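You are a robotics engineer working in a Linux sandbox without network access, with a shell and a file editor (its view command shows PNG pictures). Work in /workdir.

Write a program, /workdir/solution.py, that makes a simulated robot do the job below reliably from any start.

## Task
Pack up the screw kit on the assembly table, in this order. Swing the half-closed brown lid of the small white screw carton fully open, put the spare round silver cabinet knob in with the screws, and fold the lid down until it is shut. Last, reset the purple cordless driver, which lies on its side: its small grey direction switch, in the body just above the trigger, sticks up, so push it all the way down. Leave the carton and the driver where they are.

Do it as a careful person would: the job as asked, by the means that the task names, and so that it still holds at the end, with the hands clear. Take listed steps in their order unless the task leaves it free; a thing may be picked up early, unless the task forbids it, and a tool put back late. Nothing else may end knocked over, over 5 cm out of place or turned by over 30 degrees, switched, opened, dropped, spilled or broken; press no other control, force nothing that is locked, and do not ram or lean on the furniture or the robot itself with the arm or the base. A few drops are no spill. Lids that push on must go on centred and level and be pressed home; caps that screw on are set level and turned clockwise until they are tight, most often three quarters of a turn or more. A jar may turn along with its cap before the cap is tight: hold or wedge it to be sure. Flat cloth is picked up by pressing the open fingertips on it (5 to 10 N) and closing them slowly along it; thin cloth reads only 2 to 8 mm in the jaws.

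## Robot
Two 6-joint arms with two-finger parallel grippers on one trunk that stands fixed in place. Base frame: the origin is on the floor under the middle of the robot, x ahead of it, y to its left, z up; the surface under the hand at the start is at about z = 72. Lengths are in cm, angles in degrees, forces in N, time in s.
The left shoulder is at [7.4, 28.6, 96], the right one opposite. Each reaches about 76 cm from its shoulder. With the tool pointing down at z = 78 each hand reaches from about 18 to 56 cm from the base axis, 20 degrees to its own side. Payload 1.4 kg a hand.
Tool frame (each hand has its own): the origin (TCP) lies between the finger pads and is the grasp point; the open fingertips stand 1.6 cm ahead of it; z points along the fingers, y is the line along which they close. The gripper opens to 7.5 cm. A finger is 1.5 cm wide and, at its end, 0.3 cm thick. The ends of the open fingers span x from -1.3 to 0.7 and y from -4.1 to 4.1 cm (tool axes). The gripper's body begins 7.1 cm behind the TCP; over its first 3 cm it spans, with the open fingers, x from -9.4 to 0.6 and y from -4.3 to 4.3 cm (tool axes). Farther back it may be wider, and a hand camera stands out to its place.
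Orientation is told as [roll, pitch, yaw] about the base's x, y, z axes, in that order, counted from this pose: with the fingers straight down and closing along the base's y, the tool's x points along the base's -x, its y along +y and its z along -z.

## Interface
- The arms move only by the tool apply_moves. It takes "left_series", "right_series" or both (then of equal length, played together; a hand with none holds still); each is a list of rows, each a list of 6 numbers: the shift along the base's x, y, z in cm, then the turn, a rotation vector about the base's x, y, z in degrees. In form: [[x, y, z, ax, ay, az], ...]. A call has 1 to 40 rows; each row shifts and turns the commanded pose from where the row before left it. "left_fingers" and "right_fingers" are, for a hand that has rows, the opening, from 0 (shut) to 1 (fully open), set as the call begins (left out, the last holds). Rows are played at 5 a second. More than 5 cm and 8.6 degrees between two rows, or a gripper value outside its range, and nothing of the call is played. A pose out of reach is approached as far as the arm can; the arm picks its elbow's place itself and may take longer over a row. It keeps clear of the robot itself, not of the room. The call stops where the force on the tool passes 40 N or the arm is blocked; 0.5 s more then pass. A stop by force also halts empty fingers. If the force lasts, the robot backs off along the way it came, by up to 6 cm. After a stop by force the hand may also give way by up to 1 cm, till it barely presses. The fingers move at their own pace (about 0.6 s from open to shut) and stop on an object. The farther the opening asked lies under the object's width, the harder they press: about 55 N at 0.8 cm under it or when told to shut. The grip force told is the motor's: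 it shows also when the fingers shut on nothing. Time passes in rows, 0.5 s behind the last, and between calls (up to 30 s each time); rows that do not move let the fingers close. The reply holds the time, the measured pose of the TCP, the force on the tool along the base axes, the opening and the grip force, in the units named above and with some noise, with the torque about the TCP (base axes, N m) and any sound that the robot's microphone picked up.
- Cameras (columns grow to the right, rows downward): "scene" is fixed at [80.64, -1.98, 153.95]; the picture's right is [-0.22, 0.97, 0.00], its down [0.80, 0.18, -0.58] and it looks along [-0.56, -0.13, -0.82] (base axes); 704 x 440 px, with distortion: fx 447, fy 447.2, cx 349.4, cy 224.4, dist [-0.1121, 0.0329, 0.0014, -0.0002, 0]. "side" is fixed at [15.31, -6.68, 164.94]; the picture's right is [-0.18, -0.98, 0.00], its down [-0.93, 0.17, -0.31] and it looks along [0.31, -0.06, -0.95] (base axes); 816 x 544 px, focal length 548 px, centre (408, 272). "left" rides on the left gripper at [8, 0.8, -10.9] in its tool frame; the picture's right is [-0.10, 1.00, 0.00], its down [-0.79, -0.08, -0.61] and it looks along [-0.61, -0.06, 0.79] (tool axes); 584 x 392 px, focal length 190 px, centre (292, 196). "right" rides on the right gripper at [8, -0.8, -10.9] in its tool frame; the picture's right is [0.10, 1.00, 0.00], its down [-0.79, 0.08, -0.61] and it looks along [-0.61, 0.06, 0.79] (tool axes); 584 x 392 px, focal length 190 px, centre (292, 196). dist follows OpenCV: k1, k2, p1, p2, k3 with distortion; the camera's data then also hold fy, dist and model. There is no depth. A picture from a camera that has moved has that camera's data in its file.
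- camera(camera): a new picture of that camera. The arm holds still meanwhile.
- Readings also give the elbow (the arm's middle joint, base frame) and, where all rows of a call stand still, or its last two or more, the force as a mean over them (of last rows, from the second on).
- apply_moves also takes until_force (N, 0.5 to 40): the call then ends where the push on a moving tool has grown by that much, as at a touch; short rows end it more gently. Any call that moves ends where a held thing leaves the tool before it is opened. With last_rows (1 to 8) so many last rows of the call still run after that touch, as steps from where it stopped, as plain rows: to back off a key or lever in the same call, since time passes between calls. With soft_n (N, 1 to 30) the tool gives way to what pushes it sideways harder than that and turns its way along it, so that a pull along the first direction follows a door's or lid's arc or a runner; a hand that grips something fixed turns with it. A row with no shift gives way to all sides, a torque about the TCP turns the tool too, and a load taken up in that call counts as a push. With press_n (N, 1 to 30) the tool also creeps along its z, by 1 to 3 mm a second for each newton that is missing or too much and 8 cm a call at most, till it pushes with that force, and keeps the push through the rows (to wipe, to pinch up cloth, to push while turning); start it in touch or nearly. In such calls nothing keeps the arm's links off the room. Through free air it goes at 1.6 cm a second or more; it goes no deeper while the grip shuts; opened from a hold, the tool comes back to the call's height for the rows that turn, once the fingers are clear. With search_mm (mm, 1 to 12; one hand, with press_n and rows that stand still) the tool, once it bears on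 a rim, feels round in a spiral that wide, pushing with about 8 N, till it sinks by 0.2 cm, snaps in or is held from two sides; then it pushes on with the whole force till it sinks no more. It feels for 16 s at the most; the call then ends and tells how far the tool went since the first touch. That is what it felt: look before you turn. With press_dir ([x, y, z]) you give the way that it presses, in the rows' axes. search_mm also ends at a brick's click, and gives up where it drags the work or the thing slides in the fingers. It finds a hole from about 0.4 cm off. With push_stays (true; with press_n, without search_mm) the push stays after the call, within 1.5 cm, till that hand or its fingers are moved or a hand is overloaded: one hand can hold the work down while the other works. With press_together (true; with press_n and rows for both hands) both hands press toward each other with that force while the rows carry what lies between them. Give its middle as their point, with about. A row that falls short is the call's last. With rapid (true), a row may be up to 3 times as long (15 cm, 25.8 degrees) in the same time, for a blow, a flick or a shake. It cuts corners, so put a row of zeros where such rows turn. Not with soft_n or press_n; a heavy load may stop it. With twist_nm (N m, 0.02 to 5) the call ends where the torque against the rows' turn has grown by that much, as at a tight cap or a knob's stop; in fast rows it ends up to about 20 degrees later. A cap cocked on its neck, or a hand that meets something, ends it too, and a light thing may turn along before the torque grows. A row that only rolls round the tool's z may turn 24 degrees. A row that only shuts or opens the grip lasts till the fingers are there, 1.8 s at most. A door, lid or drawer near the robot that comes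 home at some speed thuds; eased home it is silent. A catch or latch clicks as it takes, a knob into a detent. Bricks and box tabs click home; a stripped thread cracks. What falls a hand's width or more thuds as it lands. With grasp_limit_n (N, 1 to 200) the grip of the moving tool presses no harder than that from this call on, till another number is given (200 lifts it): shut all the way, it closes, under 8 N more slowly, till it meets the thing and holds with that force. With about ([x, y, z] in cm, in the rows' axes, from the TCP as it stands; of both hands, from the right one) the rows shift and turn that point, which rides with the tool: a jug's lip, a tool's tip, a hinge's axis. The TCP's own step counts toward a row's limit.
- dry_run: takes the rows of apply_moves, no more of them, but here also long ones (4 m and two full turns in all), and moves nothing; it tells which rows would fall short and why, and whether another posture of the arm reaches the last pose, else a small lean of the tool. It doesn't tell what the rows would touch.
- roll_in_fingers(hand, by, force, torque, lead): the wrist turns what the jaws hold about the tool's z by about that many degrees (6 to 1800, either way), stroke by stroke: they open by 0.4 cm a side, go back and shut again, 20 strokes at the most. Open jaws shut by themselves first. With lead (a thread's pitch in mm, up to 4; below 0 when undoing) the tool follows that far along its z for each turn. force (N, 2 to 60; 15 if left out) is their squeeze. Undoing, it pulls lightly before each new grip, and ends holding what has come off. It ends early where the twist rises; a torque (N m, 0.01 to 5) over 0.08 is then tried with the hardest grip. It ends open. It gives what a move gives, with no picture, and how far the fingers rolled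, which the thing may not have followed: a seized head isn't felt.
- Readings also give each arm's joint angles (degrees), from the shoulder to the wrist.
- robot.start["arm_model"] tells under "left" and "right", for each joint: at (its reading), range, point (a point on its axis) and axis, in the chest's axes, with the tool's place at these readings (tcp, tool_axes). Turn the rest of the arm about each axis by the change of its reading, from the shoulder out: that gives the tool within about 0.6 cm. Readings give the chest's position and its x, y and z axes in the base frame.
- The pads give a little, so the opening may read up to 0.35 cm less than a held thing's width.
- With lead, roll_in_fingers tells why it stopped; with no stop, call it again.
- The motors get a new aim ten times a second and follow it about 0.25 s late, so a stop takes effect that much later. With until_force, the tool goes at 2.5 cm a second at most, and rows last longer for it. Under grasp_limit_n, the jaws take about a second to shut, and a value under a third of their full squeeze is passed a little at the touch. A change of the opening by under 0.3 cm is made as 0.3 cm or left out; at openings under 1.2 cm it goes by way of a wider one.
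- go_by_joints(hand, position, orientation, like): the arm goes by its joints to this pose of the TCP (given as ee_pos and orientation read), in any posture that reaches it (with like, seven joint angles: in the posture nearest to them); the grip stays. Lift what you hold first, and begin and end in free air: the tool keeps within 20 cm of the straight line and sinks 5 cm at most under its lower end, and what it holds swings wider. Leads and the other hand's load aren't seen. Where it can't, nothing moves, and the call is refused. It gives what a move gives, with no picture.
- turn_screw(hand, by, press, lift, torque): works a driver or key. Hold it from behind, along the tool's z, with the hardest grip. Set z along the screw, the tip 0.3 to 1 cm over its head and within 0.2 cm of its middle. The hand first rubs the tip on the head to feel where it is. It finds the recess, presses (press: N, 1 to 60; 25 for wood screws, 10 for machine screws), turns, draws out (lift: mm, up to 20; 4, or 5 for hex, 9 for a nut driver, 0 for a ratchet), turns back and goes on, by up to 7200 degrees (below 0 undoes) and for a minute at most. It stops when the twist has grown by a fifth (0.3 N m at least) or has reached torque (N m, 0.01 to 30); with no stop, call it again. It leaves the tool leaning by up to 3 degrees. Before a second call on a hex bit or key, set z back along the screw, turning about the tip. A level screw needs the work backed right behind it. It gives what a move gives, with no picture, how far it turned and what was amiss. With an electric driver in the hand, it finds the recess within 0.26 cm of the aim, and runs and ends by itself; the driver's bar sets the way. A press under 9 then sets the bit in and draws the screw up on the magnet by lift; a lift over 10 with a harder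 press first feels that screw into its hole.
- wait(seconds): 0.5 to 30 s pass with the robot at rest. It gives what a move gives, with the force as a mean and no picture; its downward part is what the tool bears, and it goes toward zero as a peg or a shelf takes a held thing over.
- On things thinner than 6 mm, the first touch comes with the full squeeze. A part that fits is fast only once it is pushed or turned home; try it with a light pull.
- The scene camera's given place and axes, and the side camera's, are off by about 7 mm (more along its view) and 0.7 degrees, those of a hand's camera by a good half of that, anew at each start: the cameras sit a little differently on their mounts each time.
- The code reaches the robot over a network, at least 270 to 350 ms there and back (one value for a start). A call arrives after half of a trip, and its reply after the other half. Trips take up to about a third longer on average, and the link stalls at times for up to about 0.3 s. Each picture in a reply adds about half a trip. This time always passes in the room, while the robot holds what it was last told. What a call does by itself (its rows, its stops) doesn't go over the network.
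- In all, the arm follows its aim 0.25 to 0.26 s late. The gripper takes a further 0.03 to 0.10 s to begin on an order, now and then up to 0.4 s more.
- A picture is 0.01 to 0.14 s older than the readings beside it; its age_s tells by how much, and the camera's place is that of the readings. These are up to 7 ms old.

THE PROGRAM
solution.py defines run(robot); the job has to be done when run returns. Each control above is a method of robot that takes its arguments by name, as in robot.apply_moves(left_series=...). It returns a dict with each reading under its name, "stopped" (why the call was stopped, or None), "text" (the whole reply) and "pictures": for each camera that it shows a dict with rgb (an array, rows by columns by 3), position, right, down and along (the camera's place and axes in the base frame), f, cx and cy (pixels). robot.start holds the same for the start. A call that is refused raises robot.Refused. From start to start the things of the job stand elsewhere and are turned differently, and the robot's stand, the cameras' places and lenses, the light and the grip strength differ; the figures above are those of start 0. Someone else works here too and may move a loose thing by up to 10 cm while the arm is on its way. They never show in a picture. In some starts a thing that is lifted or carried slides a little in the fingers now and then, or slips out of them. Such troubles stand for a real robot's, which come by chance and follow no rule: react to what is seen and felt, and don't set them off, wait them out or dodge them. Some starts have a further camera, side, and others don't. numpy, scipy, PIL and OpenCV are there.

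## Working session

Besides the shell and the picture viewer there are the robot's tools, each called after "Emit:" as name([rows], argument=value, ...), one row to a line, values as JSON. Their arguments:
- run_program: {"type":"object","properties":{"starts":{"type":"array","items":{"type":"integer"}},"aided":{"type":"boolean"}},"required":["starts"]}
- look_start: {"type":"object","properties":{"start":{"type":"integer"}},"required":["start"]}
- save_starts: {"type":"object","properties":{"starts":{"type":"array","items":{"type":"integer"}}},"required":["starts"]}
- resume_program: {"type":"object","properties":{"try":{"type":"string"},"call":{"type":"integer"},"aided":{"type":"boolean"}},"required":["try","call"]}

Start 0 reads:
t: 0.0
left_ee_pos: [26.92, 4.7, 100.58]
left_orientation: [0.1, -0.4, -0.2]
left_ft_force: [-0.4, 0.6, 0.3]
left_wrist_torque: [-0.02, 0.01, -0.02]
left_finger_gap: 7.51
left_grasp_force: 0.0
left_joint angles: [45.1, 19.4, 0.0, 75.8, 84.6, 90.3, 44.9]
left_elbow: [13.59, 22.4, 120.89]
right_ee_pos: [31.65, -23.42, 100.49]
right_orientation: [0.4, 0.1, 0.1]
right_ft_force: [-0.2, -0.5, -0.4]
right_wrist_torque: [0.01, 0.02, 0.01]
right_finger_gap: 7.51
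right_grasp_force: 0.1
right_joint angles: [12.1, 7.9, 0.0, 90.4, 81.7, 89.6, 12.0]
right_elbow: [11.51, -28.82, 122.1]
chest position: [-0.01, 0.01, 96.0]
chest axes: [[1.0, 0.0, 0.0], [0.0, 1.0, 0.0], [0.0, 0.0, 1.0]]
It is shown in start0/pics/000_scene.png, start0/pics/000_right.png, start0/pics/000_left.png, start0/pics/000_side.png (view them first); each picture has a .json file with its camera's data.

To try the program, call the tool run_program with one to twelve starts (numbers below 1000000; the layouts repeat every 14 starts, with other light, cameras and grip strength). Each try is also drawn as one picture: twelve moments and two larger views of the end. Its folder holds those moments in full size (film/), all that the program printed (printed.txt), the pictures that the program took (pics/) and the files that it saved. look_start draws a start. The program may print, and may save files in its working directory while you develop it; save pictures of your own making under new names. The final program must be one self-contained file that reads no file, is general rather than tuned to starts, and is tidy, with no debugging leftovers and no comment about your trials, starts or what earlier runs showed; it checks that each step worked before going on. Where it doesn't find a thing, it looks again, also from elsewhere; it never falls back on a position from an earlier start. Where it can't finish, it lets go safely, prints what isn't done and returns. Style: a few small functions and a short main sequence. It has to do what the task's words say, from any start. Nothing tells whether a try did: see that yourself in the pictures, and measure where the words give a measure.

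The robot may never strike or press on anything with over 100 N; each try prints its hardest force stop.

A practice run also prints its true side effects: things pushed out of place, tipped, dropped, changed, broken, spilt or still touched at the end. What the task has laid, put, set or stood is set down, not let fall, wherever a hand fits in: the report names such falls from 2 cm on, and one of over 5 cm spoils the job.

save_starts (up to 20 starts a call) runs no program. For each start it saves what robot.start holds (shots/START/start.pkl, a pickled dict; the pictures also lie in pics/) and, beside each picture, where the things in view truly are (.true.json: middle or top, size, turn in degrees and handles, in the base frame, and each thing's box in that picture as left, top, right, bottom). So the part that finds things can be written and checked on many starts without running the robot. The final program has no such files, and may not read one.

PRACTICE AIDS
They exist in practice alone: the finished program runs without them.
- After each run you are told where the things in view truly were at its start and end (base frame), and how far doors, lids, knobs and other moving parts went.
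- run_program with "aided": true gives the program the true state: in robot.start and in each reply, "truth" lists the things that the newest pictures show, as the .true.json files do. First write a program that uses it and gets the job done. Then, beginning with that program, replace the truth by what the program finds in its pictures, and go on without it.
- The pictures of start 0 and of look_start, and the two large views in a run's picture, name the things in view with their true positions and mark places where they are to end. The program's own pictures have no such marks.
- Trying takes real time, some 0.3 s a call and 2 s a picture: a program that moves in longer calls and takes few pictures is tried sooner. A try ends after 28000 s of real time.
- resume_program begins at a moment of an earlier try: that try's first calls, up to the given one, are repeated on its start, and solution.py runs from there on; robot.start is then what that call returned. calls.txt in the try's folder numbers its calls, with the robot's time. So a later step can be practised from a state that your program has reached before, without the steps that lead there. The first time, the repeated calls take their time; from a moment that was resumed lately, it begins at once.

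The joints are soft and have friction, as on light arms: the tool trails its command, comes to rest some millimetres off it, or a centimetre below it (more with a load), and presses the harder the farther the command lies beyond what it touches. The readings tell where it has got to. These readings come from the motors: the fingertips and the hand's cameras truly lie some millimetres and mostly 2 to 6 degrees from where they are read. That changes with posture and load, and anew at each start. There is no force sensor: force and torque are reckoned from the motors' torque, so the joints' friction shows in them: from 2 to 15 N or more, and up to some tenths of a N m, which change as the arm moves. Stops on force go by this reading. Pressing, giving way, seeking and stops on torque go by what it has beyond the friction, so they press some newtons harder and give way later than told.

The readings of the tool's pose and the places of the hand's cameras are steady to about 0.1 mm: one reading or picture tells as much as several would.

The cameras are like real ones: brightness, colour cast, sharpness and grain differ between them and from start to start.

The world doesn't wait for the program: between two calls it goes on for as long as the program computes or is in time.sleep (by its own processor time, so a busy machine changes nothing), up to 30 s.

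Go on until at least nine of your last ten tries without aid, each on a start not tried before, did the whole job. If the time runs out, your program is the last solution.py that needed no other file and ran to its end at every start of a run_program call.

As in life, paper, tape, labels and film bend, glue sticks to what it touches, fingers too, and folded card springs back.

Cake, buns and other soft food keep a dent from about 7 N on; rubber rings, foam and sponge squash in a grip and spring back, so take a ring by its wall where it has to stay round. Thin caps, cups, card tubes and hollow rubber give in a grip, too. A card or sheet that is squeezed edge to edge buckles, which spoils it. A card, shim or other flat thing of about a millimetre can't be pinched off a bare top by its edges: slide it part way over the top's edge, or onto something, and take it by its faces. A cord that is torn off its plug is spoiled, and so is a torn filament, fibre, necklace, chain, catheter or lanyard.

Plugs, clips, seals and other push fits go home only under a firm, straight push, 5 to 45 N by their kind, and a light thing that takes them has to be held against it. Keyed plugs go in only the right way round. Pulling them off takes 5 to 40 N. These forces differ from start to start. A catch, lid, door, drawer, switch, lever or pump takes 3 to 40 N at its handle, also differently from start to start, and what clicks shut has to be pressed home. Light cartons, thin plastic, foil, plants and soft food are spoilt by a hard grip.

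```bash
cd /workdir; ls -laR . | head -60; for f in start0/pics/*.json; do echo $f; cat $f; echo; done; nproc; free -g; python3 -V; pip list 2>/dev/null
```

```text
.:
total 16
drwxr-xr-x  4 agent agent 4096 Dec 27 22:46 .
drwxr-xr-x 22 root  root  4096 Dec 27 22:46 ..
drwxr-xr-x  2 agent agent 4096 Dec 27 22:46 pics
drwxr-xr-x  3 agent agent 4096 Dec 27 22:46 start0

./pics:
total 8
drwxr-xr-x 2 agent agent 4096 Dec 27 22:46 .
drwxr-xr-x 4 agent agent 4096 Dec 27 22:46 ..

./start0:
total 12
drwxr-xr-x 3 agent agent 4096 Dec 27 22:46 .
drwxr-xr-x 4 agent agent 4096 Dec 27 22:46 ..
drwxr-xr-x 2 agent agent 4096 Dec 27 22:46 pics

./start0/pics:
total 1504
drwxr-xr-x 2 agent agent   4096 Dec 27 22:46 .
drwxr-xr-x 3 agent agent   4096 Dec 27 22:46 ..
-rw-r--r-- 1 agent agent    196 Jan  1  1970 000_left.json
-rw-r--r-- 1 agent agent 276709 Jan  1  1970 000_left.png
-rw-r--r-- 1 agent agent    195 Jan  1  1970 000_right.json
-rw-r--r-- 1 agent agent 289869 Jan  1  1970 000_right.png
-rw-r--r-- 1 agent agent    273 Jan  1  1970 000_scene.json
-rw-r--r-- 1 agent agent 403284 Jan  1  1970 000_scene.png
-rw-r--r-- 1 agent agent    196 Jan  1  1970 000_side.json
-rw-r--r-- 1 agent agent 538862 Jan  1  1970 000_side.png
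start0/pics/000_left.json
{"position": [18.85, 5.43, 111.46], "right": [0.1017, 0.9949, 0.0041], "down": [0.7822, -0.0825, 0.6175], "along": [0.6147, -0.0596, -0.7865], "f": 190.0, "cx": 292.0, "cy": 196.0, "age_s": 0.034}
start0/pics/000_right.json
{"position": [23.71, -24.24, 111.41], "right": [-0.0997, 0.995, 0.0091], "down": [0.7876, 0.0734, 0.6118], "along": [0.6081, 0.0682, -0.7909], "f": 190.0, "cx": 292.0, "cy": 196.0, "age_s": 0.03}
start0/pics/000_scene.json
{"position": [80.64, -1.98, 153.95], "right": [-0.222, 0.975, 0.0], "down": [0.7972, 0.1815, -0.5758], "along": [-0.5614, -0.1278, -0.8176], "f": 447.0, "cx": 349.4, "cy": 224.4, "fy": 447.2, "dist": [-0.1121, 0.0329, 0.0014, -0.0002, 0], "model": "radial", "age_s": 0.029}
start0/pics/000_side.json
{"position": [15.31, -6.68, 164.94], "right": [-0.1777, -0.9841, 0.0], "down": [-0.9349, 0.1688, -0.3121], "along": [0.3071, -0.0555, -0.9501], "f": 547.8, "cx": 408.0, "cy": 272.0, "age_s": 0.02}
2
               total        used        free      shared  buff/cache   available
Mem:               3           0           3           0           0           3
Swap:              0           0           0
Python 3.13.15
```

View /workdir/start0/pics/000_scene.png

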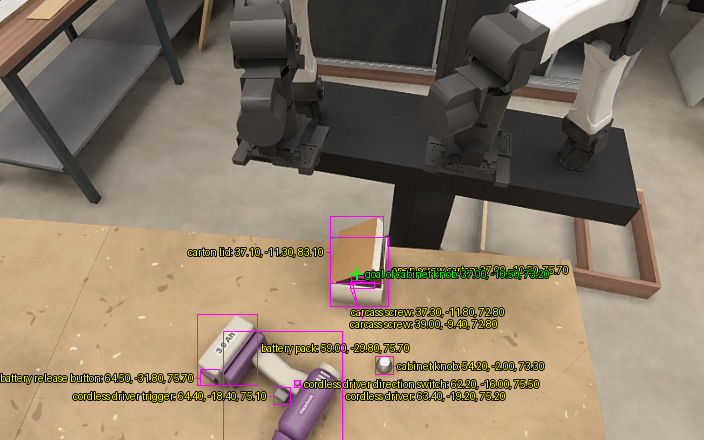

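View /workdir/start0/pics/000_right.png

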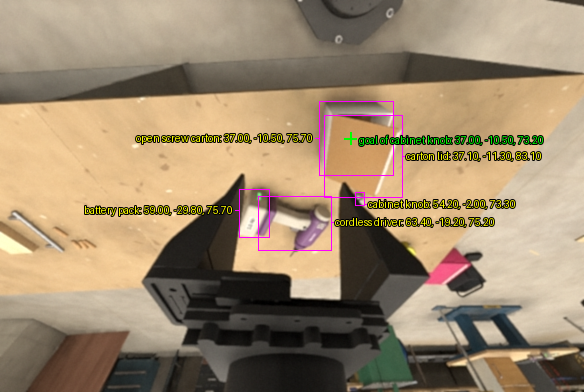

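View /workdir/start0/pics/000_left.png

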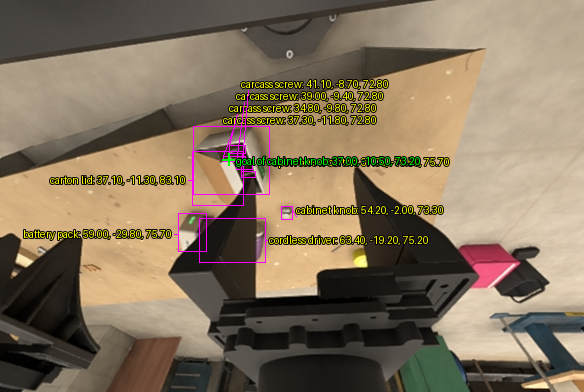

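View /workdir/start0/pics/000_side.png

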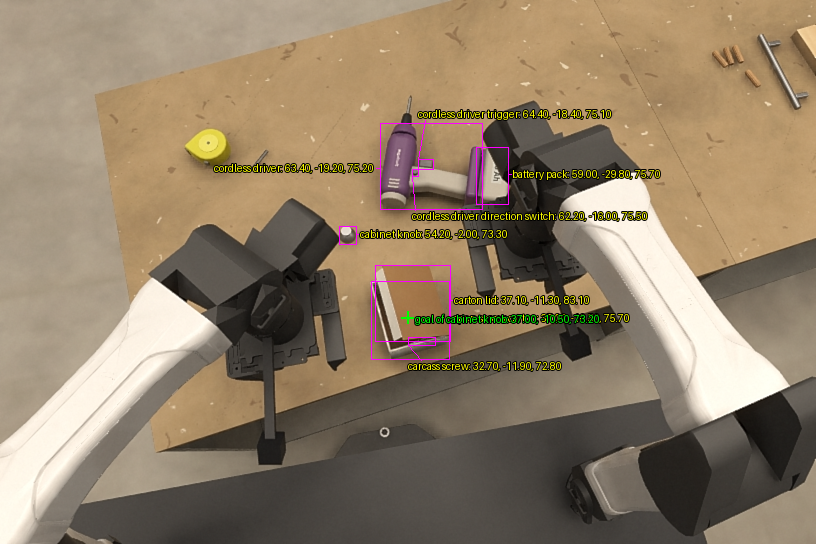

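Emit:
save_starts(starts=[0,1,2,3,4,5,6,7,8,9,10,11,12,13,14,15,16,17,18,19])

```text
shots/0: start.pkl, pics/000_scene.true.json, pics/000_right.true.json, pics/000_left.true.json, pics/000_side.true.json
shots/1: start.pkl, pics/000_scene.true.json, pics/000_right.true.json, pics/000_left.true.json, pics/000_side.true.json
shots/2: start.pkl, pics/000_scene.true.json, pics/000_right.true.json, pics/000_left.true.json, pics/000_side.true.json
shots/3: start.pkl, pics/000_scene.true.json, pics/000_right.true.json, pics/000_left.true.json, pics/000_side.true.json
shots/4: start.pkl, pics/000_scene.true.json, pics/000_right.true.json, pics/000_left.true.json, pics/000_side.true.json
shots/5: start.pkl, pics/000_scene.true.json, pics/000_right.true.json, pics/000_left.true.json, pics/000_side.true.json
shots/6: start.pkl, pics/000_scene.true.json, pics/000_right.true.json, pics/000_left.true.json, pics/000_side.true.json
shots/7: start.pkl, pics/000_scene.true.json, pics/000_right.true.json, pics/000_left.true.json, pics/000_side.true.json
shots/8: start.pkl, pics/000_scene.true.json, pics/000_right.true.json, pics/000_left.true.json, pics/000_side.true.json
shots/9: start.pkl, pics/000_scene.true.json, pics/000_right.true.json, pics/000_left.true.json, pics/000_side.true.json
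shots/10: start.pkl, pics/000_scene.true.json, pics/000_right.true.json, pics/000_left.true.json, pics/000_side.true.json
shots/11: start.pkl, pics/000_scene.true.json, pics/000_right.true.json, pics/000_left.true.json, pics/000_side.true.json
shots/12: start.pkl, pics/000_scene.true.json, pics/000_right.true.json, pics/000_left.true.json, pics/000_side.true.json
shots/13: start.pkl, pics/000_scene.true.json, pics/000_right.true.json, pics/000_left.true.json, pics/000_side.true.json
shots/14: start.pkl, pics/000_scene.true.json, pics/000_right.true.json, pics/000_left.true.json, pics/000_side.true.json
shots/15: start.pkl, pics/000_scene.true.json, pics/000_right.true.json, pics/000_left.true.json, pics/000_side.true.json
shots/16: start.pkl, pics/000_scene.true.json, pics/000_right.true.json, pics/000_left.true.json, pics/000_side.true.json
shots/17: start.pkl, pics/000_scene.true.json, pics/000_right.true.json, pics/000_left.true.json, pics/000_side.true.json
shots/18: start.pkl, pics/000_scene.true.json, pics/000_right.true.json, pics/000_left.true.json, pics/000_side.true.json
shots/19: start.pkl, pics/000_scene.true.json, pics/000_right.true.json, pics/000_left.true.json, pics/000_side.true.json
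```

```bash
cd /workdir; ls shots/0 shots/0/pics shots/1/pics; cat shots/0/pics/000_scene.true.json; echo; python3 -c "
import pickle
s=pickle.load(open('shots/0/start.pkl','rb'))
for k,v in s.items():
    if k!='pictures': print(k,':',v)
for k,v in s['pictures'].items():
    print(k,{a:(b if a!='rgb' else b.shape) for a,b in v.items()})
"; python3 -c "
import numpy,scipy,cv2,PIL;print(numpy.__version__,scipy.__version__,cv2.__version__,PIL.__version__)
import matplotlib"
```

```text
shots/0:
pics
start.pkl

shots/0/pics:
000_left.json
000_left.png
000_left.true.json
000_right.json
000_right.png
000_right.true.json
000_scene.json
000_scene.png
000_scene.true.json
000_side.json
000_side.png
000_side.true.json

shots/1/pics:
000_left.json
000_left.png
000_left.true.json
000_right.json
000_right.png
000_right.true.json
000_scene.json
000_scene.png
000_scene.true.json
000_side.json
000_side.png
000_side.true.json
{"time_s": 0.0, "things": [{"name": "carton lid", "centre": [37.1, -11.3, 83.1], "handles": [[36.7, -8.0, 85.9]], "moves": "turns", "axis": [0.99, 0.1, 0.0], "pivot": [37.5, -15.5, 79.6], "now": 39.8, "shut_open": [0.0, 170.0], "box": [330, 216, 383, 283]}, {"name": "cabinet knob", "centre": [54.2, -2.0, 73.3], "size": [3.2, 3.2, 2.7], "yaw": 173.0, "tilt": 0, "foot_top_z": [72.0, 74.7], "box": [375, 356, 393, 374]}, {"name": "open screw carton", "centre": [37.0, -10.5, 75.7], "size": [10.0, 12.0, 7.5], "yaw": -84.0, "tilt": 0, "foot_top_z": [72.0, 79.5], "box": [330, 237, 388, 306]}, {"name": "cordless driver direction switch", "centre": [62.2, -16.0, 75.5], "handles": [[62.1, -16.1, 73.4]], "moves": "slides", "axis": [0.01, 0.04, 1.0], "now": 0.8, "shut_open": [0.0, 0.8], "box": [294, 380, 300, 387]}, {"name": "carcass screw", "centre": [32.7, -11.9, 72.8], "size":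 [5.0, 1.0, 1.0], "yaw": -77.0, "tilt": 2, "foot_top_z": [72.2, 73.3]}, {"name": "carcass screw", "centre": [37.3, -11.8, 72.8], "size": [5.0, 1.0, 1.0], "yaw": -86.0, "tilt": 2, "foot_top_z": [72.2, 73.3], "box": [351, 276, 365, 280]}, {"name": "carcass screw", "centre": [34.8, -9.8, 72.8], "size": [5.0, 1.0, 1.0], "yaw": -78.0, "tilt": 2, "foot_top_z": [72.2, 73.3]}, {"name": "carcass screw", "centre": [39.0, -9.4, 72.8], "size": [5.0, 1.0, 1.0], "yaw": -82.0, "tilt": 2, "foot_top_z": [72.2, 73.3], "box": [350, 282, 374, 288]}, {"name": "carcass screw", "centre": [41.1, -8.7, 72.8], "size": [5.0, 1.0, 1.0], "yaw": -78.0, "tilt": 2, "foot_top_z": [72.2, 73.3]}, {"name": "battery pack", "centre": [59.0, -29.8, 75.7], "size": [11.2, 7.2, 5.2], "yaw": -18.0, "tilt": 87, "foot_top_z": [72.0, 79.4], "box": [197, 314, 257, 385]}, {"name": "cordless driver", "centre": [63.4, -19.2, 75.2], "size": [15.6, 6.2, 17.6], "yaw": -18.0, "tilt": 87, "foot_top_z": [71.7, 78.7], "box": [223, 331, 342, 456]}, {"name": "cordless driver trigger", "centre": [64.4, -18.4, 75.1], "handles": [[65.2, -18.6, 75.1]], "moves": "slides", "axis": [-0.95, 0.31, 0.0], "now": -0.0, "shut_open": [0.0, 0.8], "box": [273, 387, 290, 404]}, {"name": "battery release button", "centre": [64.5, -31.8, 75.7], "handles": [[65.1, -31.1, 75.7]], "moves": "turns", "axis": [0.01, 0.04, 1.0], "pivot": [63.9, -33.3, 75.8], "now": -0.0, "shut_open": [0.0, 10.0], "box": [200, 369, 219, 385]}]}
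stopped : None
text : t: 0.0
left_ee_pos: [26.92, 4.7, 100.58]
left_orientation: [0.1, -0.4, -0.2]
left_ft_force: [-0.4, 0.6, 0.3]
left_wrist_torque: [-0.02, 0.01, -0.02]
left_finger_gap: 7.51
left_grasp_force: 0.0
left_joint angles: [45.1, 19.4, 0.0, 75.8, 84.6, 90.3, 44.9]
left_elbow: [13.59, 22.4, 120.89]
right_ee_pos: [31.65, -23.42, 100.49]
right_orientation: [0.4, 0.1, 0.1]
right_ft_force: [-0.2, -0.5, -0.4]
right_wrist_torque: [0.01, 0.02, 0.01]
right_finger_gap: 7.51
right_grasp_force: 0.1
right_joint angles: [12.1, 7.9, 0.0, 90.4, 81.7, 89.6, 12.0]
right_elbow: [11.51, -28.82, 122.1]
chest position: [-0.01, 0.01, 96.0]
chest axes: [[1.0, 0.0, 0.0], [0.0, 1.0, 0.0], [0.0, 0.0, 1.0]]
t : 0.0
left_ee_pos : [26.92, 4.7, 100.58]
left_orientation : [0.1, -0.4, -0.2]
left_ft_force : [-0.4, 0.6, 0.3]
left_wrist_torque : [-0.02, 0.01, -0.02]
left_finger_gap : 7.51
left_grasp_force : 0.0
left_joint angles : [45.1, 19.4, 0.0, 75.8, 84.6, 90.3, 44.9]
left_elbow : [13.59, 22.4, 120.89]
right_ee_pos : [31.65, -23.42, 100.49]
right_orientation : [0.4, 0.1, 0.1]
right_ft_force : [-0.2, -0.5, -0.4]
right_wrist_torque : [0.01, 0.02, 0.01]
right_finger_gap : 7.51
right_grasp_force : 0.1
right_joint angles : [12.1, 7.9, 0.0, 90.4, 81.7, 89.6, 12.0]
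right_elbow : [11.51, -28.82, 122.1]
chest position : [-0.01, 0.01, 96.0]
chest axes : [[1.0, 0.0, 0.0], [0.0, 1.0, 0.0], [0.0, 0.0, 1.0]]
arm_model : {'left': {'at': [45.13, 19.44, 0.0, 75.81, 84.56, 90.34, 44.91], 'range': [[-148.0, 173.0], [-88.0, 118.0], [0.0, 0.0], [2.0, 175.0], [-88.0, 88.0], [2.0, 178.0], [-118.0, 118.0]], 'point': [[6.0, 30.0, -4.09], [7.41, 28.58, 0.0], [7.41, 28.58, 0.0], [13.61, 22.35, 24.89], [31.21, 4.67, 28.63], [34.01, 1.86, 21.24], [31.25, 4.66, 17.7]], 'axis': [[0.0, 0.0, -1.0], [0.7088, 0.7055, 0.0], [0.0, 0.0, 0.0], [0.7088, 0.7055, 0.0], [0.7088, 0.7055, 0.0], [0.7054, -0.7088, 0.0032], [-0.0065, -0.0019, 1.0]], 'slides': [False, False, False, False, False, False, False], 'tcp': [26.93, 4.7, 4.57], 'tool_axes': [[-1.0, 0.0038, -0.0065], [0.0038, 1.0, 0.002], [0.0065, 0.0019, -1.0]]}, 'right': {'at': [12.13, 7.94, 0.0, 90.41, 81.66, 89.55, 12.02], 'range': [[-148.0, 173.0], [-88.0, 118.0], [0.0, 0.0], [2.0, 175.0], [-88.0, 88.0], [2.0, 178.0], [-118.0, 118.0]], 'point': [[6.0, -30.0, -4.09], [7.95, -29.58, 0.0], [7.95, -29.58, 0.0], [11.52, -28.81, 26.15], [36.07, -23.53, 28.53], [39.93, -22.71, 21.12], [36.06, -23.51, 17.6]], 'axis': [[0.0, 0.0, 1.0], [-0.2102, 0.9777, 0.0], [0.0, 0.0, 0.0], [-0.2102, 0.9777, 0.0], [-0.2102, 0.9777, 0.0], [-0.9777, -0.2102, 0.0002], [-0.0018, 0.0076, -1.0]], 'slides': [False, False, False, False, False, False, False], 'tcp': [31.64, -23.42, 4.5], 'tool_axes': [[-1.0, -0.002, 0.0018], [-0.002, 1.0, 0.0076], [-0.0018, 0.0076, -1.0]]}}
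scene {'position': array([ 80.64,  -1.98, 153.95]), 'right': array([-0.222,  0.975,  0.   ]), 'down': array([ 0.7972,  0.1815, -0.5758]), 'along': array([-0.5614, -0.1278, -0.8176]), 'f': 447.0, 'cx': 349.4, 'cy': 224.4, 'fy': 447.2, 'dist': array([-0.1121,  0.0329,  0.0014, -0.0002,  0.    ]), 'model': 'radial', 'age_s': 0.029, 'rgb': (440, 704, 3)}
right {'position': array([ 23.71, -24.24, 111.41]), 'right': array([-0.0997,  0.995 ,  0.0091]), 'down': array([0.7876, 0.0734, 0.6118]), 'along': array([ 0.6081,  0.0682, -0.7909]), 'f': 190.0, 'cx': 292.0, 'cy': 196.0, 'age_s': 0.03, 'rgb': (392, 584, 3)}
left {'position': array([ 18.85,   5.43, 111.46]), 'right': array([0.1017, 0.9949, 0.0041]), 'down': array([ 0.7822, -0.0825,  0.6175]), 'along': array([ 0.6147, -0.0596, -0.7865]), 'f': 190.0, 'cx': 292.0, 'cy': 196.0, 'age_s': 0.034, 'rgb': (392, 584, 3)}
side {'position': array([ 15.31,  -6.68, 164.94]), 'right': array([-0.1777, -0.9841,  0.    ]), 'down': array([-0.9349,  0.1688, -0.3121]), 'along': array([ 0.3071, -0.0555, -0.9501]), 'f': 547.8, 'cx': 408.0, 'cy': 272.0, 'age_s': 0.02, 'rgb': (544, 816, 3)}
2.3.5 1.16.1 4.12.0 12.3.0Traceback (most recent call last):
  File "<string>", line 3, in <module>
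    import matplotlib
ModuleNotFoundError: No module named 'matplotlib'
```

```bash
cd /workdir; mkdir -p tools view; cat > tools/summ.py <<'E'
import pickle,json,glob,sys,os
import numpy as np
def truth(n):
    T={}
    for f in glob.glob(f'shots/{n}/pics/*.true.json'):
        for t in json.load(open(f))['things']:
            T.setdefault(t['name'],t)
    return T
if __name__=='__main__':
  for n in sorted(int(x) for x in os.listdir('shots')):
    s=pickle.load(open(f'shots/{n}/start.pkl','rb'));T=truth(n)
    print('==',n,list(s['pictures']),s['left_ee_pos'],s['right_ee_pos'],s['chest position'],'scene',s['pictures']['scene']['position'],s['pictures']['scene']['rgb'].shape, s['pictures']['left']['rgb'].shape,s['pictures']['left']['f'])
    for k,t in T.items():
        if k in('carcass screw','battery release button','cordless driver trigger'):continue
        print('   ',k,{a:b for a,b in t.items() if a not in('name','box','moves')})
E
python3 tools/summ.py | head -120
```

```text
== 0 ['scene', 'right', 'left', 'side'] [26.92, 4.7, 100.58] [31.65, -23.42, 100.49] [-0.01, 0.01, 96.0] scene [ 80.64  -1.98 153.95] (440, 704, 3) (392, 584, 3) 190.0
    carton lid {'centre': [37.1, -11.3, 83.1], 'handles': [[36.7, -8.0, 85.9]], 'axis': [0.99, 0.1, 0.0], 'pivot': [37.5, -15.5, 79.6], 'now': 39.8, 'shut_open': [0.0, 170.0]}
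    cabinet knob {'centre': [54.2, -2.0, 73.3], 'size': [3.2, 3.2, 2.7], 'yaw': 173.0, 'tilt': 0, 'foot_top_z': [72.0, 74.7]}
    open screw carton {'centre': [37.0, -10.5, 75.7], 'size': [10.0, 12.0, 7.5], 'yaw': -84.0, 'tilt': 0, 'foot_top_z': [72.0, 79.5]}
    cordless driver direction switch {'centre': [62.2, -16.0, 75.5], 'handles': [[62.1, -16.1, 73.4]], 'axis': [0.01, 0.04, 1.0], 'now': 0.8, 'shut_open': [0.0, 0.8]}
    battery pack {'centre': [59.0, -29.8, 75.7], 'size': [11.2, 7.2, 5.2], 'yaw': -18.0, 'tilt': 87, 'foot_top_z': [72.0, 79.4]}
    cordless driver {'centre': [63.4, -19.2, 75.2], 'size': [15.6, 6.2, 17.6], 'yaw': -18.0, 'tilt': 87, 'foot_top_z': [71.7, 78.7]}
== 1 ['scene', 'right', 'left', 'side'] [30.95, 12.71, 100.57] [29.73, -14.89, 100.53] [0.02, 0.01, 96.0] scene [ 92.13 -32.98 143.47] (440, 704, 3) (392, 584, 3) 190.0
    carton lid {'centre': [51.9, 4.5, 83.1], 'handles': [[51.4, 1.2, 85.9]], 'axis': [-0.99, 0.17, 0.0], 'pivot': [52.6, 8.6, 79.6], 'now': 39.8, 'shut_open': [0.0, 170.0]}
    cabinet knob {'centre': [69.2, -0.9, 73.3], 'size': [3.2, 3.2, 2.7], 'yaw': -121.0, 'tilt': 0, 'foot_top_z': [72.0, 74.7]}
    open screw carton {'centre': [51.8, 3.7, 75.7], 'size': [10.0, 12.0, 7.5], 'yaw': 80.0, 'tilt': 0, 'foot_top_z': [72.0, 79.5]}
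    cordless driver direction switch {'centre': [67.2, -16.0, 75.5], 'handles': [[67.1, -16.1, 73.4]], 'axis': [0.01, 0.04, 1.0], 'now': 0.8, 'shut_open': [0.0, 0.8]}
    battery pack {'centre': [64.0, -29.7, 75.7], 'size': [11.2, 7.2, 5.2], 'yaw': -18.0, 'tilt': 87, 'foot_top_z': [72.0, 79.4]}
== 2 ['scene', 'right', 'left', 'side'] [29.73, 14.91, 100.55] [28.99, -16.27, 103.11] [0.01, -0.0, 96.0] scene [ 89.9    3.7  151.44] (440, 704, 3) (392, 584, 3) 190.0
    carton lid {'centre': [39.0, 1.0, 83.1], 'handles': [[38.2, 4.3, 85.9]], 'axis': [0.97, 0.24, 0.0], 'pivot': [40.0, -3.1, 79.6], 'now': 39.8, 'shut_open': [0.0, 170.0]}
    cabinet knob {'centre': [60.0, 14.6, 73.3], 'size': [3.2, 3.2, 2.7], 'yaw': 123.0, 'tilt': 0, 'foot_top_z': [72.0, 74.7]}
    open screw carton {'centre': [38.8, 1.8, 75.7], 'size': [10.0, 12.0, 7.5], 'yaw': -76.0, 'tilt': 0, 'foot_top_z': [72.0, 79.5]}
    cordless driver direction switch {'centre': [62.2, -16.0, 75.5], 'handles': [[62.1, -16.1, 73.4]], 'axis': [0.01, 0.04, 1.0], 'now': 0.8, 'shut_open': [0.0, 0.8]}
    battery pack {'centre': [59.0, -29.8, 75.7], 'size': [11.2, 7.2, 5.2], 'yaw': -18.0, 'tilt': 87, 'foot_top_z': [72.0, 79.4]}
    cordless driver {'centre': [63.4, -19.2, 75.2], 'size': [15.6, 6.2, 17.6], 'yaw': -18.0, 'tilt': 87, 'foot_top_z': [71.7, 78.7]}
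== 3 ['scene', 'right', 'left', 'side'] [26.39, 6.46, 100.58] [28.82, -16.38, 100.57] [0.0, -0.01, 96.0] scene [ 30.77 -60.78 138.79] (440, 704, 3) (392, 584, 3) 190.0
    carton lid {'centre': [43.0, -12.1, 83.1], 'handles': [[42.6, -15.4, 85.9]], 'axis': [-0.99, 0.13, 0.0], 'pivot': [43.5, -7.9, 79.6], 'now': 39.8, 'shut_open': [0.0, 170.0]}
    cabinet knob {'centre': [60.2, 17.1, 73.3], 'size': [3.2, 3.2, 2.7], 'yaw': -13.0, 'tilt': 0, 'foot_top_z': [72.0, 74.7]}
    open screw carton {'centre': [42.9, -12.9, 75.7], 'size': [10.0, 12.0, 7.5], 'yaw': 83.0, 'tilt': 0, 'foot_top_z': [72.0, 79.5]}
    cordless driver direction switch {'centre': [62.2, -16.0, 75.5], 'handles': [[62.1, -16.1, 73.4]], 'axis': [0.01, 0.04, 1.0], 'now': 0.8, 'shut_open': [0.0, 0.8]}
    battery pack {'centre': [59.0, -29.7, 75.7], 'size': [11.2, 7.2, 5.2], 'yaw': -18.0, 'tilt': 87, 'foot_top_z': [72.0, 79.4]}
    cordless driver {'centre': [63.5, -19.2, 75.2], 'size': [15.6, 6.2, 17.6], 'yaw': -18.0, 'tilt': 87, 'foot_top_z': [71.7, 78.7]}
== 4 ['scene', 'right', 'left', 'side'] [25.49, 9.38, 100.53] [29.11, -16.09, 100.45] [-0.01, -0.0, 96.01] scene [ 53.17 -60.86 140.1 ] (440, 704, 3) (392, 584, 3) 190.0
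    carton lid {'centre': [40.6, 1.4, 83.1], 'handles': [[39.0, -1.5, 85.9]], 'axis': [-0.87, 0.48, 0.0], 'pivot': [42.6, 5.1, 79.6], 'now': 39.8, 'shut_open': [0.0, 170.0]}
    cabinet knob {'centre': [48.4, 13.1, 73.3], 'size': [3.2, 3.2, 2.7], 'yaw': -68.0, 'tilt': 0, 'foot_top_z': [72.0, 74.7]}
    open screw carton {'centre': [40.2, 0.7, 75.7], 'size': [10.0, 12.0, 7.5], 'yaw': 61.0, 'tilt': 0, 'foot_top_z': [72.0, 79.5]}
    cordless driver direction switch {'centre': [62.2, -16.0, 75.5], 'handles': [[62.1, -16.1, 73.4]], 'axis': [0.01, 0.04, 1.0], 'now': 0.8, 'shut_open': [0.0, 0.8]}
    battery pack {'centre': [59.0, -29.7, 75.7], 'size': [11.2, 7.2, 5.2], 'yaw': -18.0, 'tilt': 87, 'foot_top_z': [72.0, 79.4]}
    cordless driver {'centre': [63.5, -19.2, 75.2], 'size': [15.6, 6.2, 17.6], 'yaw': -18.0, 'tilt': 87, 'foot_top_z': [71.7, 78.7]}
== 5 ['scene', 'right', 'left', 'side'] [26.93, 4.87, 100.57] [34.03, -24.87, 100.52] [0.01, 0.01, 95.99] scene [ 98.24 -27.45 133.54] (440, 704, 3) (392, 584, 3) 190.0
    carton lid {'centre': [45.6, -9.6, 83.1], 'handles': [[45.2, -12.9, 85.9]], 'axis': [-0.99, 0.11, 0.0], 'pivot': [46.0, -5.4, 79.6], 'now': 39.8, 'shut_open': [0.0, 170.0]}
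    cabinet knob {'centre': [57.6, 3.2, 73.3], 'size': [3.2, 3.2, 2.7], 'yaw': -168.0, 'tilt': 0, 'foot_top_z': [72.0, 74.7]}
    open screw carton {'centre': [45.5, -10.4, 75.7], 'size': [10.0, 12.0, 7.5], 'yaw': 84.0, 'tilt': 0, 'foot_top_z': [72.0, 79.5]}
    cordless driver direction switch {'centre': [62.2, -16.0, 75.5], 'handles': [[62.1, -16.1, 73.4]], 'axis': [0.01, 0.04, 1.0], 'now': 0.8, 'shut_open': [0.0, 0.8]}
    battery pack {'centre': [59.0, -29.8, 75.7], 'size': [11.2, 7.2, 5.2], 'yaw': -18.0, 'tilt': 87, 'foot_top_z': [72.0, 79.4]}
    cordless driver {'centre': [63.4, -19.2, 75.2], 'size': [15.6, 6.2, 17.6], 'yaw': -18.0, 'tilt': 87, 'foot_top_z': [71.7, 78.7]}
== 6 ['scene', 'right', 'left', 'side'] [24.96, 47.7, 100.33] [26.37, -7.2, 100.57] [-0.0, 0.02, 96.0] scene [ 99.29  37.92 151.95] (440, 704, 3) (392, 584, 3) 190.0
    carton lid {'centre': [41.9, 11.8, 83.1], 'handles': [[40.5, 14.8, 85.9]], 'axis': [0.9, 0.43, 0.0], 'pivot': [43.7, 8.0, 79.6], 'now': 39.8, 'shut_open': [0.0, 170.0]}
    cabinet knob {'centre': [63.7, -2.5, 73.3], 'size': [3.2, 3.2, 2.7], 'yaw': -17.0, 'tilt': 0, 'foot_top_z': [72.0, 74.7]}
    open screw carton {'centre': [41.6, 12.5, 75.7], 'size': [10.0, 12.0, 7.5], 'yaw': -65.0, 'tilt': 0, 'foot_top_z': [72.0, 79.5]}
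    cordless driver direction switch {'centre': [62.2, -16.0, 75.5], 'handles': [[62.1, -16.1, 73.4]], 'axis': [0.01, 0.04, 1.0], 'now': 0.8, 'shut_open': [0.0, 0.8]}
== 7 ['scene', 'right', 'left', 'side'] [26.91, 3.71, 100.57] [32.85, -21.74, 100.56] [0.01, 0.02, 96.0] scene [ 49.28  37.66 152.12] (440, 704, 3) (392, 584, 3) 190.0
    carton lid {'centre': [42.7, -10.4, 83.1], 'handles': [[44.3, -7.5, 85.9]], 'axis': [0.88, -0.48, 0.0], 'pivot': [40.7, -14.1, 79.6], 'now': 39.8, 'shut_open': [0.0, 170.0]}
    cabinet knob {'centre': [55.2, -8.5, 73.3], 'size': [3.2, 3.2, 2.7], 'yaw': 69.0, 'tilt': 0, 'foot_top_z': [72.0, 74.7]}
    open screw carton {'centre': [43.1, -9.7, 75.7], 'size': [10.0, 12.0, 7.5], 'yaw': -119.0, 'tilt': 0, 'foot_top_z': [72.0, 79.5]}
    cordless driver direction switch {'centre': [62.2, -21.0, 75.5], 'handles': [[62.1, -21.1, 73.4]], 'axis': [0.01, 0.04, 1.0], 'now': 0.8, 'shut_open': [0.0, 0.8]}
    battery pack {'centre': [59.0, -34.8, 75.7], 'size': [11.2, 7.2, 5.2], 'yaw': -18.0, 'tilt': 87, 'foot_top_z': [72.0, 79.4]}
    cordless driver {'centre': [63.4, -24.2, 75.2], 'size': [15.6, 6.2, 17.6], 'yaw': -18.0, 'tilt': 87, 'foot_top_z': [71.7, 78.7]}
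== 8 ['scene', 'right', 'left', 'side'] [25.89, 8.9, 100.49] [32.06, -22.88, 100.5] [-0.01, 0.02, 96.02] scene [101.63 -23.72 131.12] (440, 704, 3) (392, 584, 3) 190.0
    carton lid {'centre': [37.4, -3.4, 83.1], 'handles': [[38.7, -6.4, 85.9]], 'axis': [-0.91, -0.41, 0.0], 'pivot': [35.7, 0.5, 79.6], 'now': 39.8, 'shut_open': [0.0, 170.0]}
    cabinet knob {'centre': [60.7, -2.7, 73.3], 'size': [3.2, 3.2, 2.7], 'yaw': 149.0, 'tilt': 0, 'foot_top_z': [72.0, 74.7]}
    open screw carton {'centre': [37.7, -4.1, 75.7], 'size': [10.0, 12.0, 7.5], 'yaw': 114.0, 'tilt': 0, 'foot_top_z': [72.0, 79.5]}
    cordless driver direction switch {'centre': [62.2, -16.0, 75.5], 'handles': [[62.1, -16.1, 73.4]], 'axis': [0.01, 0.04, 1.0], 'now': 0.8, 'shut_open': [0.0, 0.8]}
    battery pack {'centre': [59.0, -29.8, 75.7], 'size': [11.2, 7.2, 5.2], 'yaw': -18.0, 'tilt': 87, 'foot_top_z': [72.0, 79.4]}
    cordless driver {'centre': [63.4, -19.2, 75.2], 'size': [15.6, 6.2, 17.6], 'yaw': -18.0, 'tilt': 87, 'foot_top_z': [71.7, 78.7]}
== 9 ['scene', 'right', 'left', 'side'] [26.03, 8.72, 100.63] [25.64, -9.16, 100.53] [0.0, -0.01, 96.0] scene [102.94   5.75 139.91] (440, 704, 3) (392, 584, 3) 190.0
    carton lid {'centre': [55.8, 2.9, 83.1], 'handles': [[56.1, -0.4, 85.9]], 'axis': [-1.0, -0.08, 0.0], 'pivot': [55.5, 7.1, 79.6], 'now': 39.8, 'shut_open': [0.0, 170.0]}
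    cabinet knob {'centre': [66.5, 9.6, 73.3], 'size': [3.2, 3.2, 2.7], 'yaw': 90.0, 'tilt': 0, 'foot_top_z': [72.0, 74.7]}
    open screw carton {'centre': [55.9, 2.1, 75.7], 'size': [10.0, 12.0, 7.5], 'yaw': 95.0, 'tilt': 0, 'foot_top_z': [72.0, 79.5]}
    cordless driver direction switch {'centre': [62.2, -16.0, 75.5], 'handles': [[62.1, -16.1, 73.4]], 'axis': [0.01, 0.04, 1.0], 'now': 0.8, 'shut_open': [0.0, 0.8]}
== 10 ['scene', 'right', 'left', 'side'] [26.59, 6.51, 100.54] [32.23, -22.53, 100.49] [-0.01, 0.01, 95.98] scene [114.27 -14.03 175.37] (440, 704, 3) (392, 584, 3) 190.0
    carton lid {'centre': [42.3, -6.7, 83.1], 'handles': [[45.6, -7.4, 85.9]], 'axis': [-0.21, -0.98, 0.0], 'pivot': [38.2, -5.8, 79.6], 'now': 39.8, 'shut_open': [0.0, 170.0]}
    cabinet knob {'centre': [59.6, 13.3, 73.3], 'size': [3.2, 3.2, 2.7], 'yaw': -138.0, 'tilt': 0, 'foot_top_z': [72.0, 74.7]}
    open screw carton {'centre': [43.1, -6.9, 75.7], 'size': [10.0, 12.0, 7.5], 'yaw': 168.0, 'tilt': 0, 'foot_top_z': [72.0, 79.5]}
    cordless driver direction switch {'centre': [62.2, -16.0, 75.5], 'handles': [[62.1, -16.1, 73.4]], 'axis': [0.01, 0.04, 1.0], 'now': 0.8, 'shut_open': [0.0, 0.8]}
    battery pack {'centre': [59.0, -29.8, 75.7], 'size': [11.2, 7.2, 5.2], 'yaw': -18.0, 'tilt': 87, 'foot_top_z': [72.0, 79.4]}
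    cordless driver {'centre': [63.4, -19.2, 75.2], 'size': [15.6, 6.2, 17.6], 'yaw': -18.0, 'tilt': 87, 'foot_top_z': [71.7, 78.7]}
== 11 ['scene', 'right', 'left', 'side'] [27.31, 2.71, 100.61] [27.78, -18.47, 103.38] [0.01, -0.01, 96.0] scene [  8.97 -90.92 155.49] (440, 704, 3) (392, 584, 3) 190.0
    carton lid {'centre': [44.9, -11.9, 83.1], 'handles': [[41.6, -12.6, 85.9]], 'axis': [-0.2, 0.98, 0.0], 'pivot': [49.0, -11.1, 79.6], 'now': 39.8, 'shut_open': [0.0, 170.0]}
    cabinet knob {'centre': [46.5, 8.3, 73.3], 'size': [3.2, 3.2, 2.7], 'yaw': 146.0, 'tilt': 0, 'foot_top_z': [72.0, 74.7]}
    open screw carton {'centre': [44.1, -12.1, 75.7], 'size': [10.0, 12.0, 7.5], 'yaw': 11.0, 'tilt': 0, 'foot_top_z': [72.0, 79.5]}
    cordless driver direction switch {'centre': [62.2, -16.0, 75.5], 'handles': [[62.1, -16.1, 73.4]], 'axis': [0.01, 0.04, 1.0], 'now': 0.8, 'shut_open': [0.0, 0.8]}
    battery pack {'centre': [59.0, -29.8, 75.7], 'size': [11.2, 7.2, 5.2], 'yaw': -18.0, 'tilt': 87, 'foot_top_z': [72.0, 79.4]}
== 12 ['scene', 'right', 'left', 'side'] [24.09, 12.92, 103.35] [30.77, -12.78, 100.55] [-0.01, -0.01, 96.0] scene [ 29.25  60.6  141.47] (440, 704, 3) (392, 584, 3) 190.0
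    carton lid {'centre': [38.0, 5.3, 83.1], 'handles': [[35.8, 7.8, 85.9]], 'axis': [0.73, 0.68, 0.0], 'pivot': [40.9, 2.2, 79.6], 'now': 39.8, 'shut_open': [0.0, 170.0]}
    cabinet knob {'centre': [59.6, 10.5, 73.3], 'size': [3.2, 3.2, 2.7], 'yaw': 102.0, 'tilt': 0, 'foot_top_z': [72.0, 74.7]}
    open screw carton {'centre': [37.5, 5.9, 75.7], 'size': [10.0, 12.0, 7.5], 'yaw': -47.0, 'tilt': 0, 'foot_top_z': [72.0, 79.5]}
    cordless driver direction switch {'centre': [62.2, -16.0, 75.5], 'handles': [[62.1, -16.1, 73.4]], 'axis': [0.01, 0.04, 1.0], 'now': 0.8, 'shut_open': [0.0, 0.8]}
    battery pack {'centre': [59.0, -29.7, 75.7], 'size': [11.2, 7.2, 5.2], 'yaw': -18.0, 'tilt': 87, 'foot_top_z': [72.0, 79.4]}
    cordless driver {'centre': [63.5, -19.2, 75.2], 'size': [15.6, 6.2, 17.6], 'yaw': -18.0, 'tilt': 87, 'foot_top_z': [71.7, 78.7]}
== 13 ['scene', 'right', 'left', 'side'] [31.03, 12.27, 100.57] [30.48, -14.51, 100.87] [-0.0, 0.0, 96.0] scene [ 99.97 -23.91 136.55] (440, 704, 3) (392, 584, 3) 190.0
    carton lid {'centre': [35.6, 1.6, 83.1], 'handles': [[33.6, -1.0, 85.9]], 'axis': [-0.8, 0.6, 0.0], 'pivot': [38.1, 5.0, 79.6], 'now': 39.8, 'shut_open': [0.0, 170.0]}
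    cabinet knob {'centre': [58.8, 6.2, 73.3], 'size': [3.2, 3.2, 2.7], 'yaw': -127.0, 'tilt': 0, 'foot_top_z': [72.0, 74.7]}
    open screw carton {'centre': [35.1, 1.0, 75.7], 'size': [10.0, 12.0, 7.5], 'yaw': 53.0, 'tilt': 0, 'foot_top_z': [72.0, 79.5]}
    cordless driver direction switch {'centre': [62.2, -21.0, 75.5], 'handles': [[62.1, -21.1, 73.4]], 'axis': [0.01, 0.04, 1.0], 'now': 0.8, 'shut_open': [0.0, 0.8]}
    cordless driver {'centre': [63.5, -24.2, 75.2], 'size': [15.6, 6.2, 17.6], 'yaw': -18.0, 'tilt': 87, 'foot_top_z': [71.7, 78.7]}
    battery pack {'centre': [59.0, -34.7, 75.7], 'size': [11.2, 7.2, 5.2], 'yaw': -18.0, 'tilt': 87, 'foot_top_z': [72.0, 79.4]}
== 14 ['scene', 'right', 'left', 'side'] [27.09, 1.68, 100.68] [28.87, -26.73, 100.48] [0.01, 0.0, 96.01] scene [131.51 -23.04 148.34] (440, 704, 3) (392, 584, 3) 190.0
    carton lid {'centre': [37.1, -11.3, 83.1], 'handles': [[36.7, -8.0, 85.9]], 'axis': [0.99, 0.1, 0.0], 'pivot': [37.5, -15.5, 79.6], 'now': 39.8, 'shut_open': [0.0, 170.0]}
    cabinet knob {'centre': [54.2, -2.0, 73.3], 'size': [3.2, 3.2, 2.7], 'yaw': 173.0, 'tilt': 0, 'foot_top_z': [72.0, 74.7]}
    open screw carton {'centre': [37.0, -10.5, 75.7], 'size': [10.0, 12.0, 7.5], 'yaw': -84.0, 'tilt': 0, 'foot_top_z': [72.0, 79.5]}
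    cordless driver direction switch {'centre': [62.2, -16.0, 75.5], 'handles': [[62.1, -16.1, 73.4]], 'axis': [0.01, 0.04, 1.0], 'now': 0.8, 'shut_open': [0.0, 0.8]}
    battery pack {'centre': [59.0, -29.8, 75.7], 'size': [11.2, 7.2, 5.2], 'yaw': -18.0, 'tilt': 87, 'foot_top_z': [72.0, 79.4]}
    cordless driver {'centre': [63.4, -19.2, 75.2], 'size': [15.6, 6.2, 17.6], 'yaw': -18.0, 'tilt': 87, 'foot_top_z': [71.7, 78.7]}
== 15 ['scene', 'right', 'left', 'side'] [29.22, 15.95, 100.57] [30.39, -13.47, 100.55] [0.01, 0.0, 96.0] scene [107.81 -10.6  137.13] (440, 704, 3) (392, 584, 3) 190.0
    carton lid {'centre': [51.9, 4.5, 83.1], 'handles': [[51.4, 1.2, 85.9]], 'axis': [-0.99, 0.17, 0.0], 'pivot': [52.6, 8.6, 79.6], 'now': 39.8, 'shut_open': [0.0, 170.0]}
    cabinet knob {'centre': [69.2, -0.9, 73.3], 'size': [3.2, 3.2, 2.7], 'yaw': -121.0, 'tilt': 0, 'foot_top_z': [72.0, 74.7]}
    open screw carton {'centre': [51.8, 3.7, 75.7], 'size': [10.0, 12.0, 7.5], 'yaw': 80.0, 'tilt': 0, 'foot_top_z': [72.0, 79.5]}
    cordless driver direction switch {'centre': [67.2, -16.0, 75.5], 'handles': [[67.1, -16.1, 73.4]], 'axis': [0.01, 0.04, 1.0], 'now': 0.8, 'shut_open': [0.0, 0.8]}
    battery pack {'centre': [64.0, -29.7, 75.7], 'size': [11.2, 7.2, 5.2], 'yaw': -18.0, 'tilt': 87, 'foot_top_z': [72.0, 79.4]}
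== 16 ['scene', 'right', 'left', 'side'] [25.88, 8.93, 100.49] [30.39, -13.94, 100.51] [-0.0, 0.01, 96.0] scene [103.55  20.12 130.66] (440, 704, 3) (392, 584, 3) 190.0
    carton lid {'centre': [39.0, 1.0, 83.1], 'handles': [[38.2, 4.3, 85.9]], 'axis': [0.97, 0.24, 0.0], 'pivot': [40.0, -3.0, 79.6], 'now': 39.8, 'shut_open': [0.0, 170.0]}
    cabinet knob {'centre': [60.0, 14.6, 73.3], 'size': [3.2, 3.2, 2.7], 'yaw': 123.0, 'tilt': 0, 'foot_top_z': [72.0, 74.7]}
    open screw carton {'centre': [38.8, 1.8, 75.7], 'size': [10.0, 12.0, 7.5], 'yaw': -76.0, 'tilt': 0, 'foot_top_z': [72.0, 79.5]}
    cordless driver direction switch {'centre': [62.2, -16.0, 75.5], 'handles': [[62.1, -16.1, 73.4]], 'axis': [0.01, 0.04, 1.0], 'now': 0.8, 'shut_open': [0.0, 0.8]}
    battery pack {'centre': [59.0, -29.7, 75.7], 'size': [11.2, 7.2, 5.2], 'yaw': -18.0, 'tilt': 87, 'foot_top_z': [72.0, 79.4]}
    cordless driver {'centre': [63.5, -19.2, 75.2], 'size': [15.6, 6.2, 17.6], 'yaw': -18.0, 'tilt': 87, 'foot_top_z': [71.7, 78.7]}
== 17 ['scene', 'right', 'left', 'side'] [26.21, 7.83, 100.52] [26.97, -19.56, 103.33] [-0.03, 0.02, 96.0] scene [ 38.57 -44.13 155.73] (440, 704, 3) (392, 584, 3) 190.0
    carton lid {'centre': [43.0, -12.1, 83.1], 'handles': [[42.6, -15.4, 85.9]], 'axis': [-0.99, 0.13, 0.0], 'pivot': [43.5, -7.9, 79.6], 'now': 39.8, 'shut_open': [0.0, 170.0]}
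    cabinet knob {'centre': [60.2, 17.1, 73.3], 'size': [3.2, 3.2, 2.7], 'yaw': -13.0, 'tilt': 0, 'foot_top_z': [72.0, 74.7]}
    open screw carton {'centre': [42.9, -12.9, 75.7], 'size': [10.0, 12.0, 7.5], 'yaw': 83.0, 'tilt': 0, 'foot_top_z': [72.0, 79.5]}
    cordless driver direction switch {'centre': [62.2, -16.0, 75.5], 'handles': [[62.1, -16.1, 73.4]], 'axis': [0.01, 0.04, 1.0], 'now': 0.8, 'shut_open': [0.0, 0.8]}
    battery pack {'centre': [59.0, -29.8, 75.7], 'size': [11.2, 7.2, 5.2], 'yaw': -18.0, 'tilt': 87, 'foot_top_z': [72.0, 79.4]}
== 18 ['scene', 'right', 'left', 'side'] [29.71, 14.95, 100.54] [30.12, -14.04, 100.43] [-0.01, 0.0, 96.0] scene [ 85.66 -36.32 143.07] (440, 704, 3) (392, 584, 3) 190.0
    carton lid {'centre': [40.6, 1.4, 83.1], 'handles': [[39.0, -1.5, 85.9]], 'axis': [-0.87, 0.48, 0.0], 'pivot': [42.6, 5.1, 79.6], 'now': 39.8, 'shut_open': [0.0, 170.0]}
```

```bash
cd /workdir; cat > tools/mont.py <<'E'
import sys,cv2,numpy as np
def mont(ims,cols,out,labels=None):
    h=max(i.shape[0] for i in ims);w=max(i.shape[1] for i in ims)
    rows=(len(ims)+cols-1)//cols
    M=np.zeros((rows*h,cols*w,3),np.uint8)
    for k,i in enumerate(ims):
        M[k//cols*h:k//cols*h+i.shape[0],k%cols*w:k%cols*w+i.shape[1]]=i
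        if labels: cv2.putText(M,str(labels[k]),(k%cols*w+4,k//cols*h+16),0,0.55,(0,0,255),2)
    cv2.imwrite(out,M)
if __name__=='__main__':
    out=sys.argv[1];cols=int(sys.argv[2]);fs=sys.argv[3:]
    mont([cv2.imread(f) for f in fs],cols,out,[f[-32:] for f in fs])
E
python3 tools/mont.py view/a.png 3 shots/{0,1,2,3,4,5,6,7,8}/pics/000_scene.png;python3 tools/mont.py view/b.png 3 shots/{9,10,11,12,13,14,15,16,17}/pics/000_scene.png
```

```text
(no output)
```

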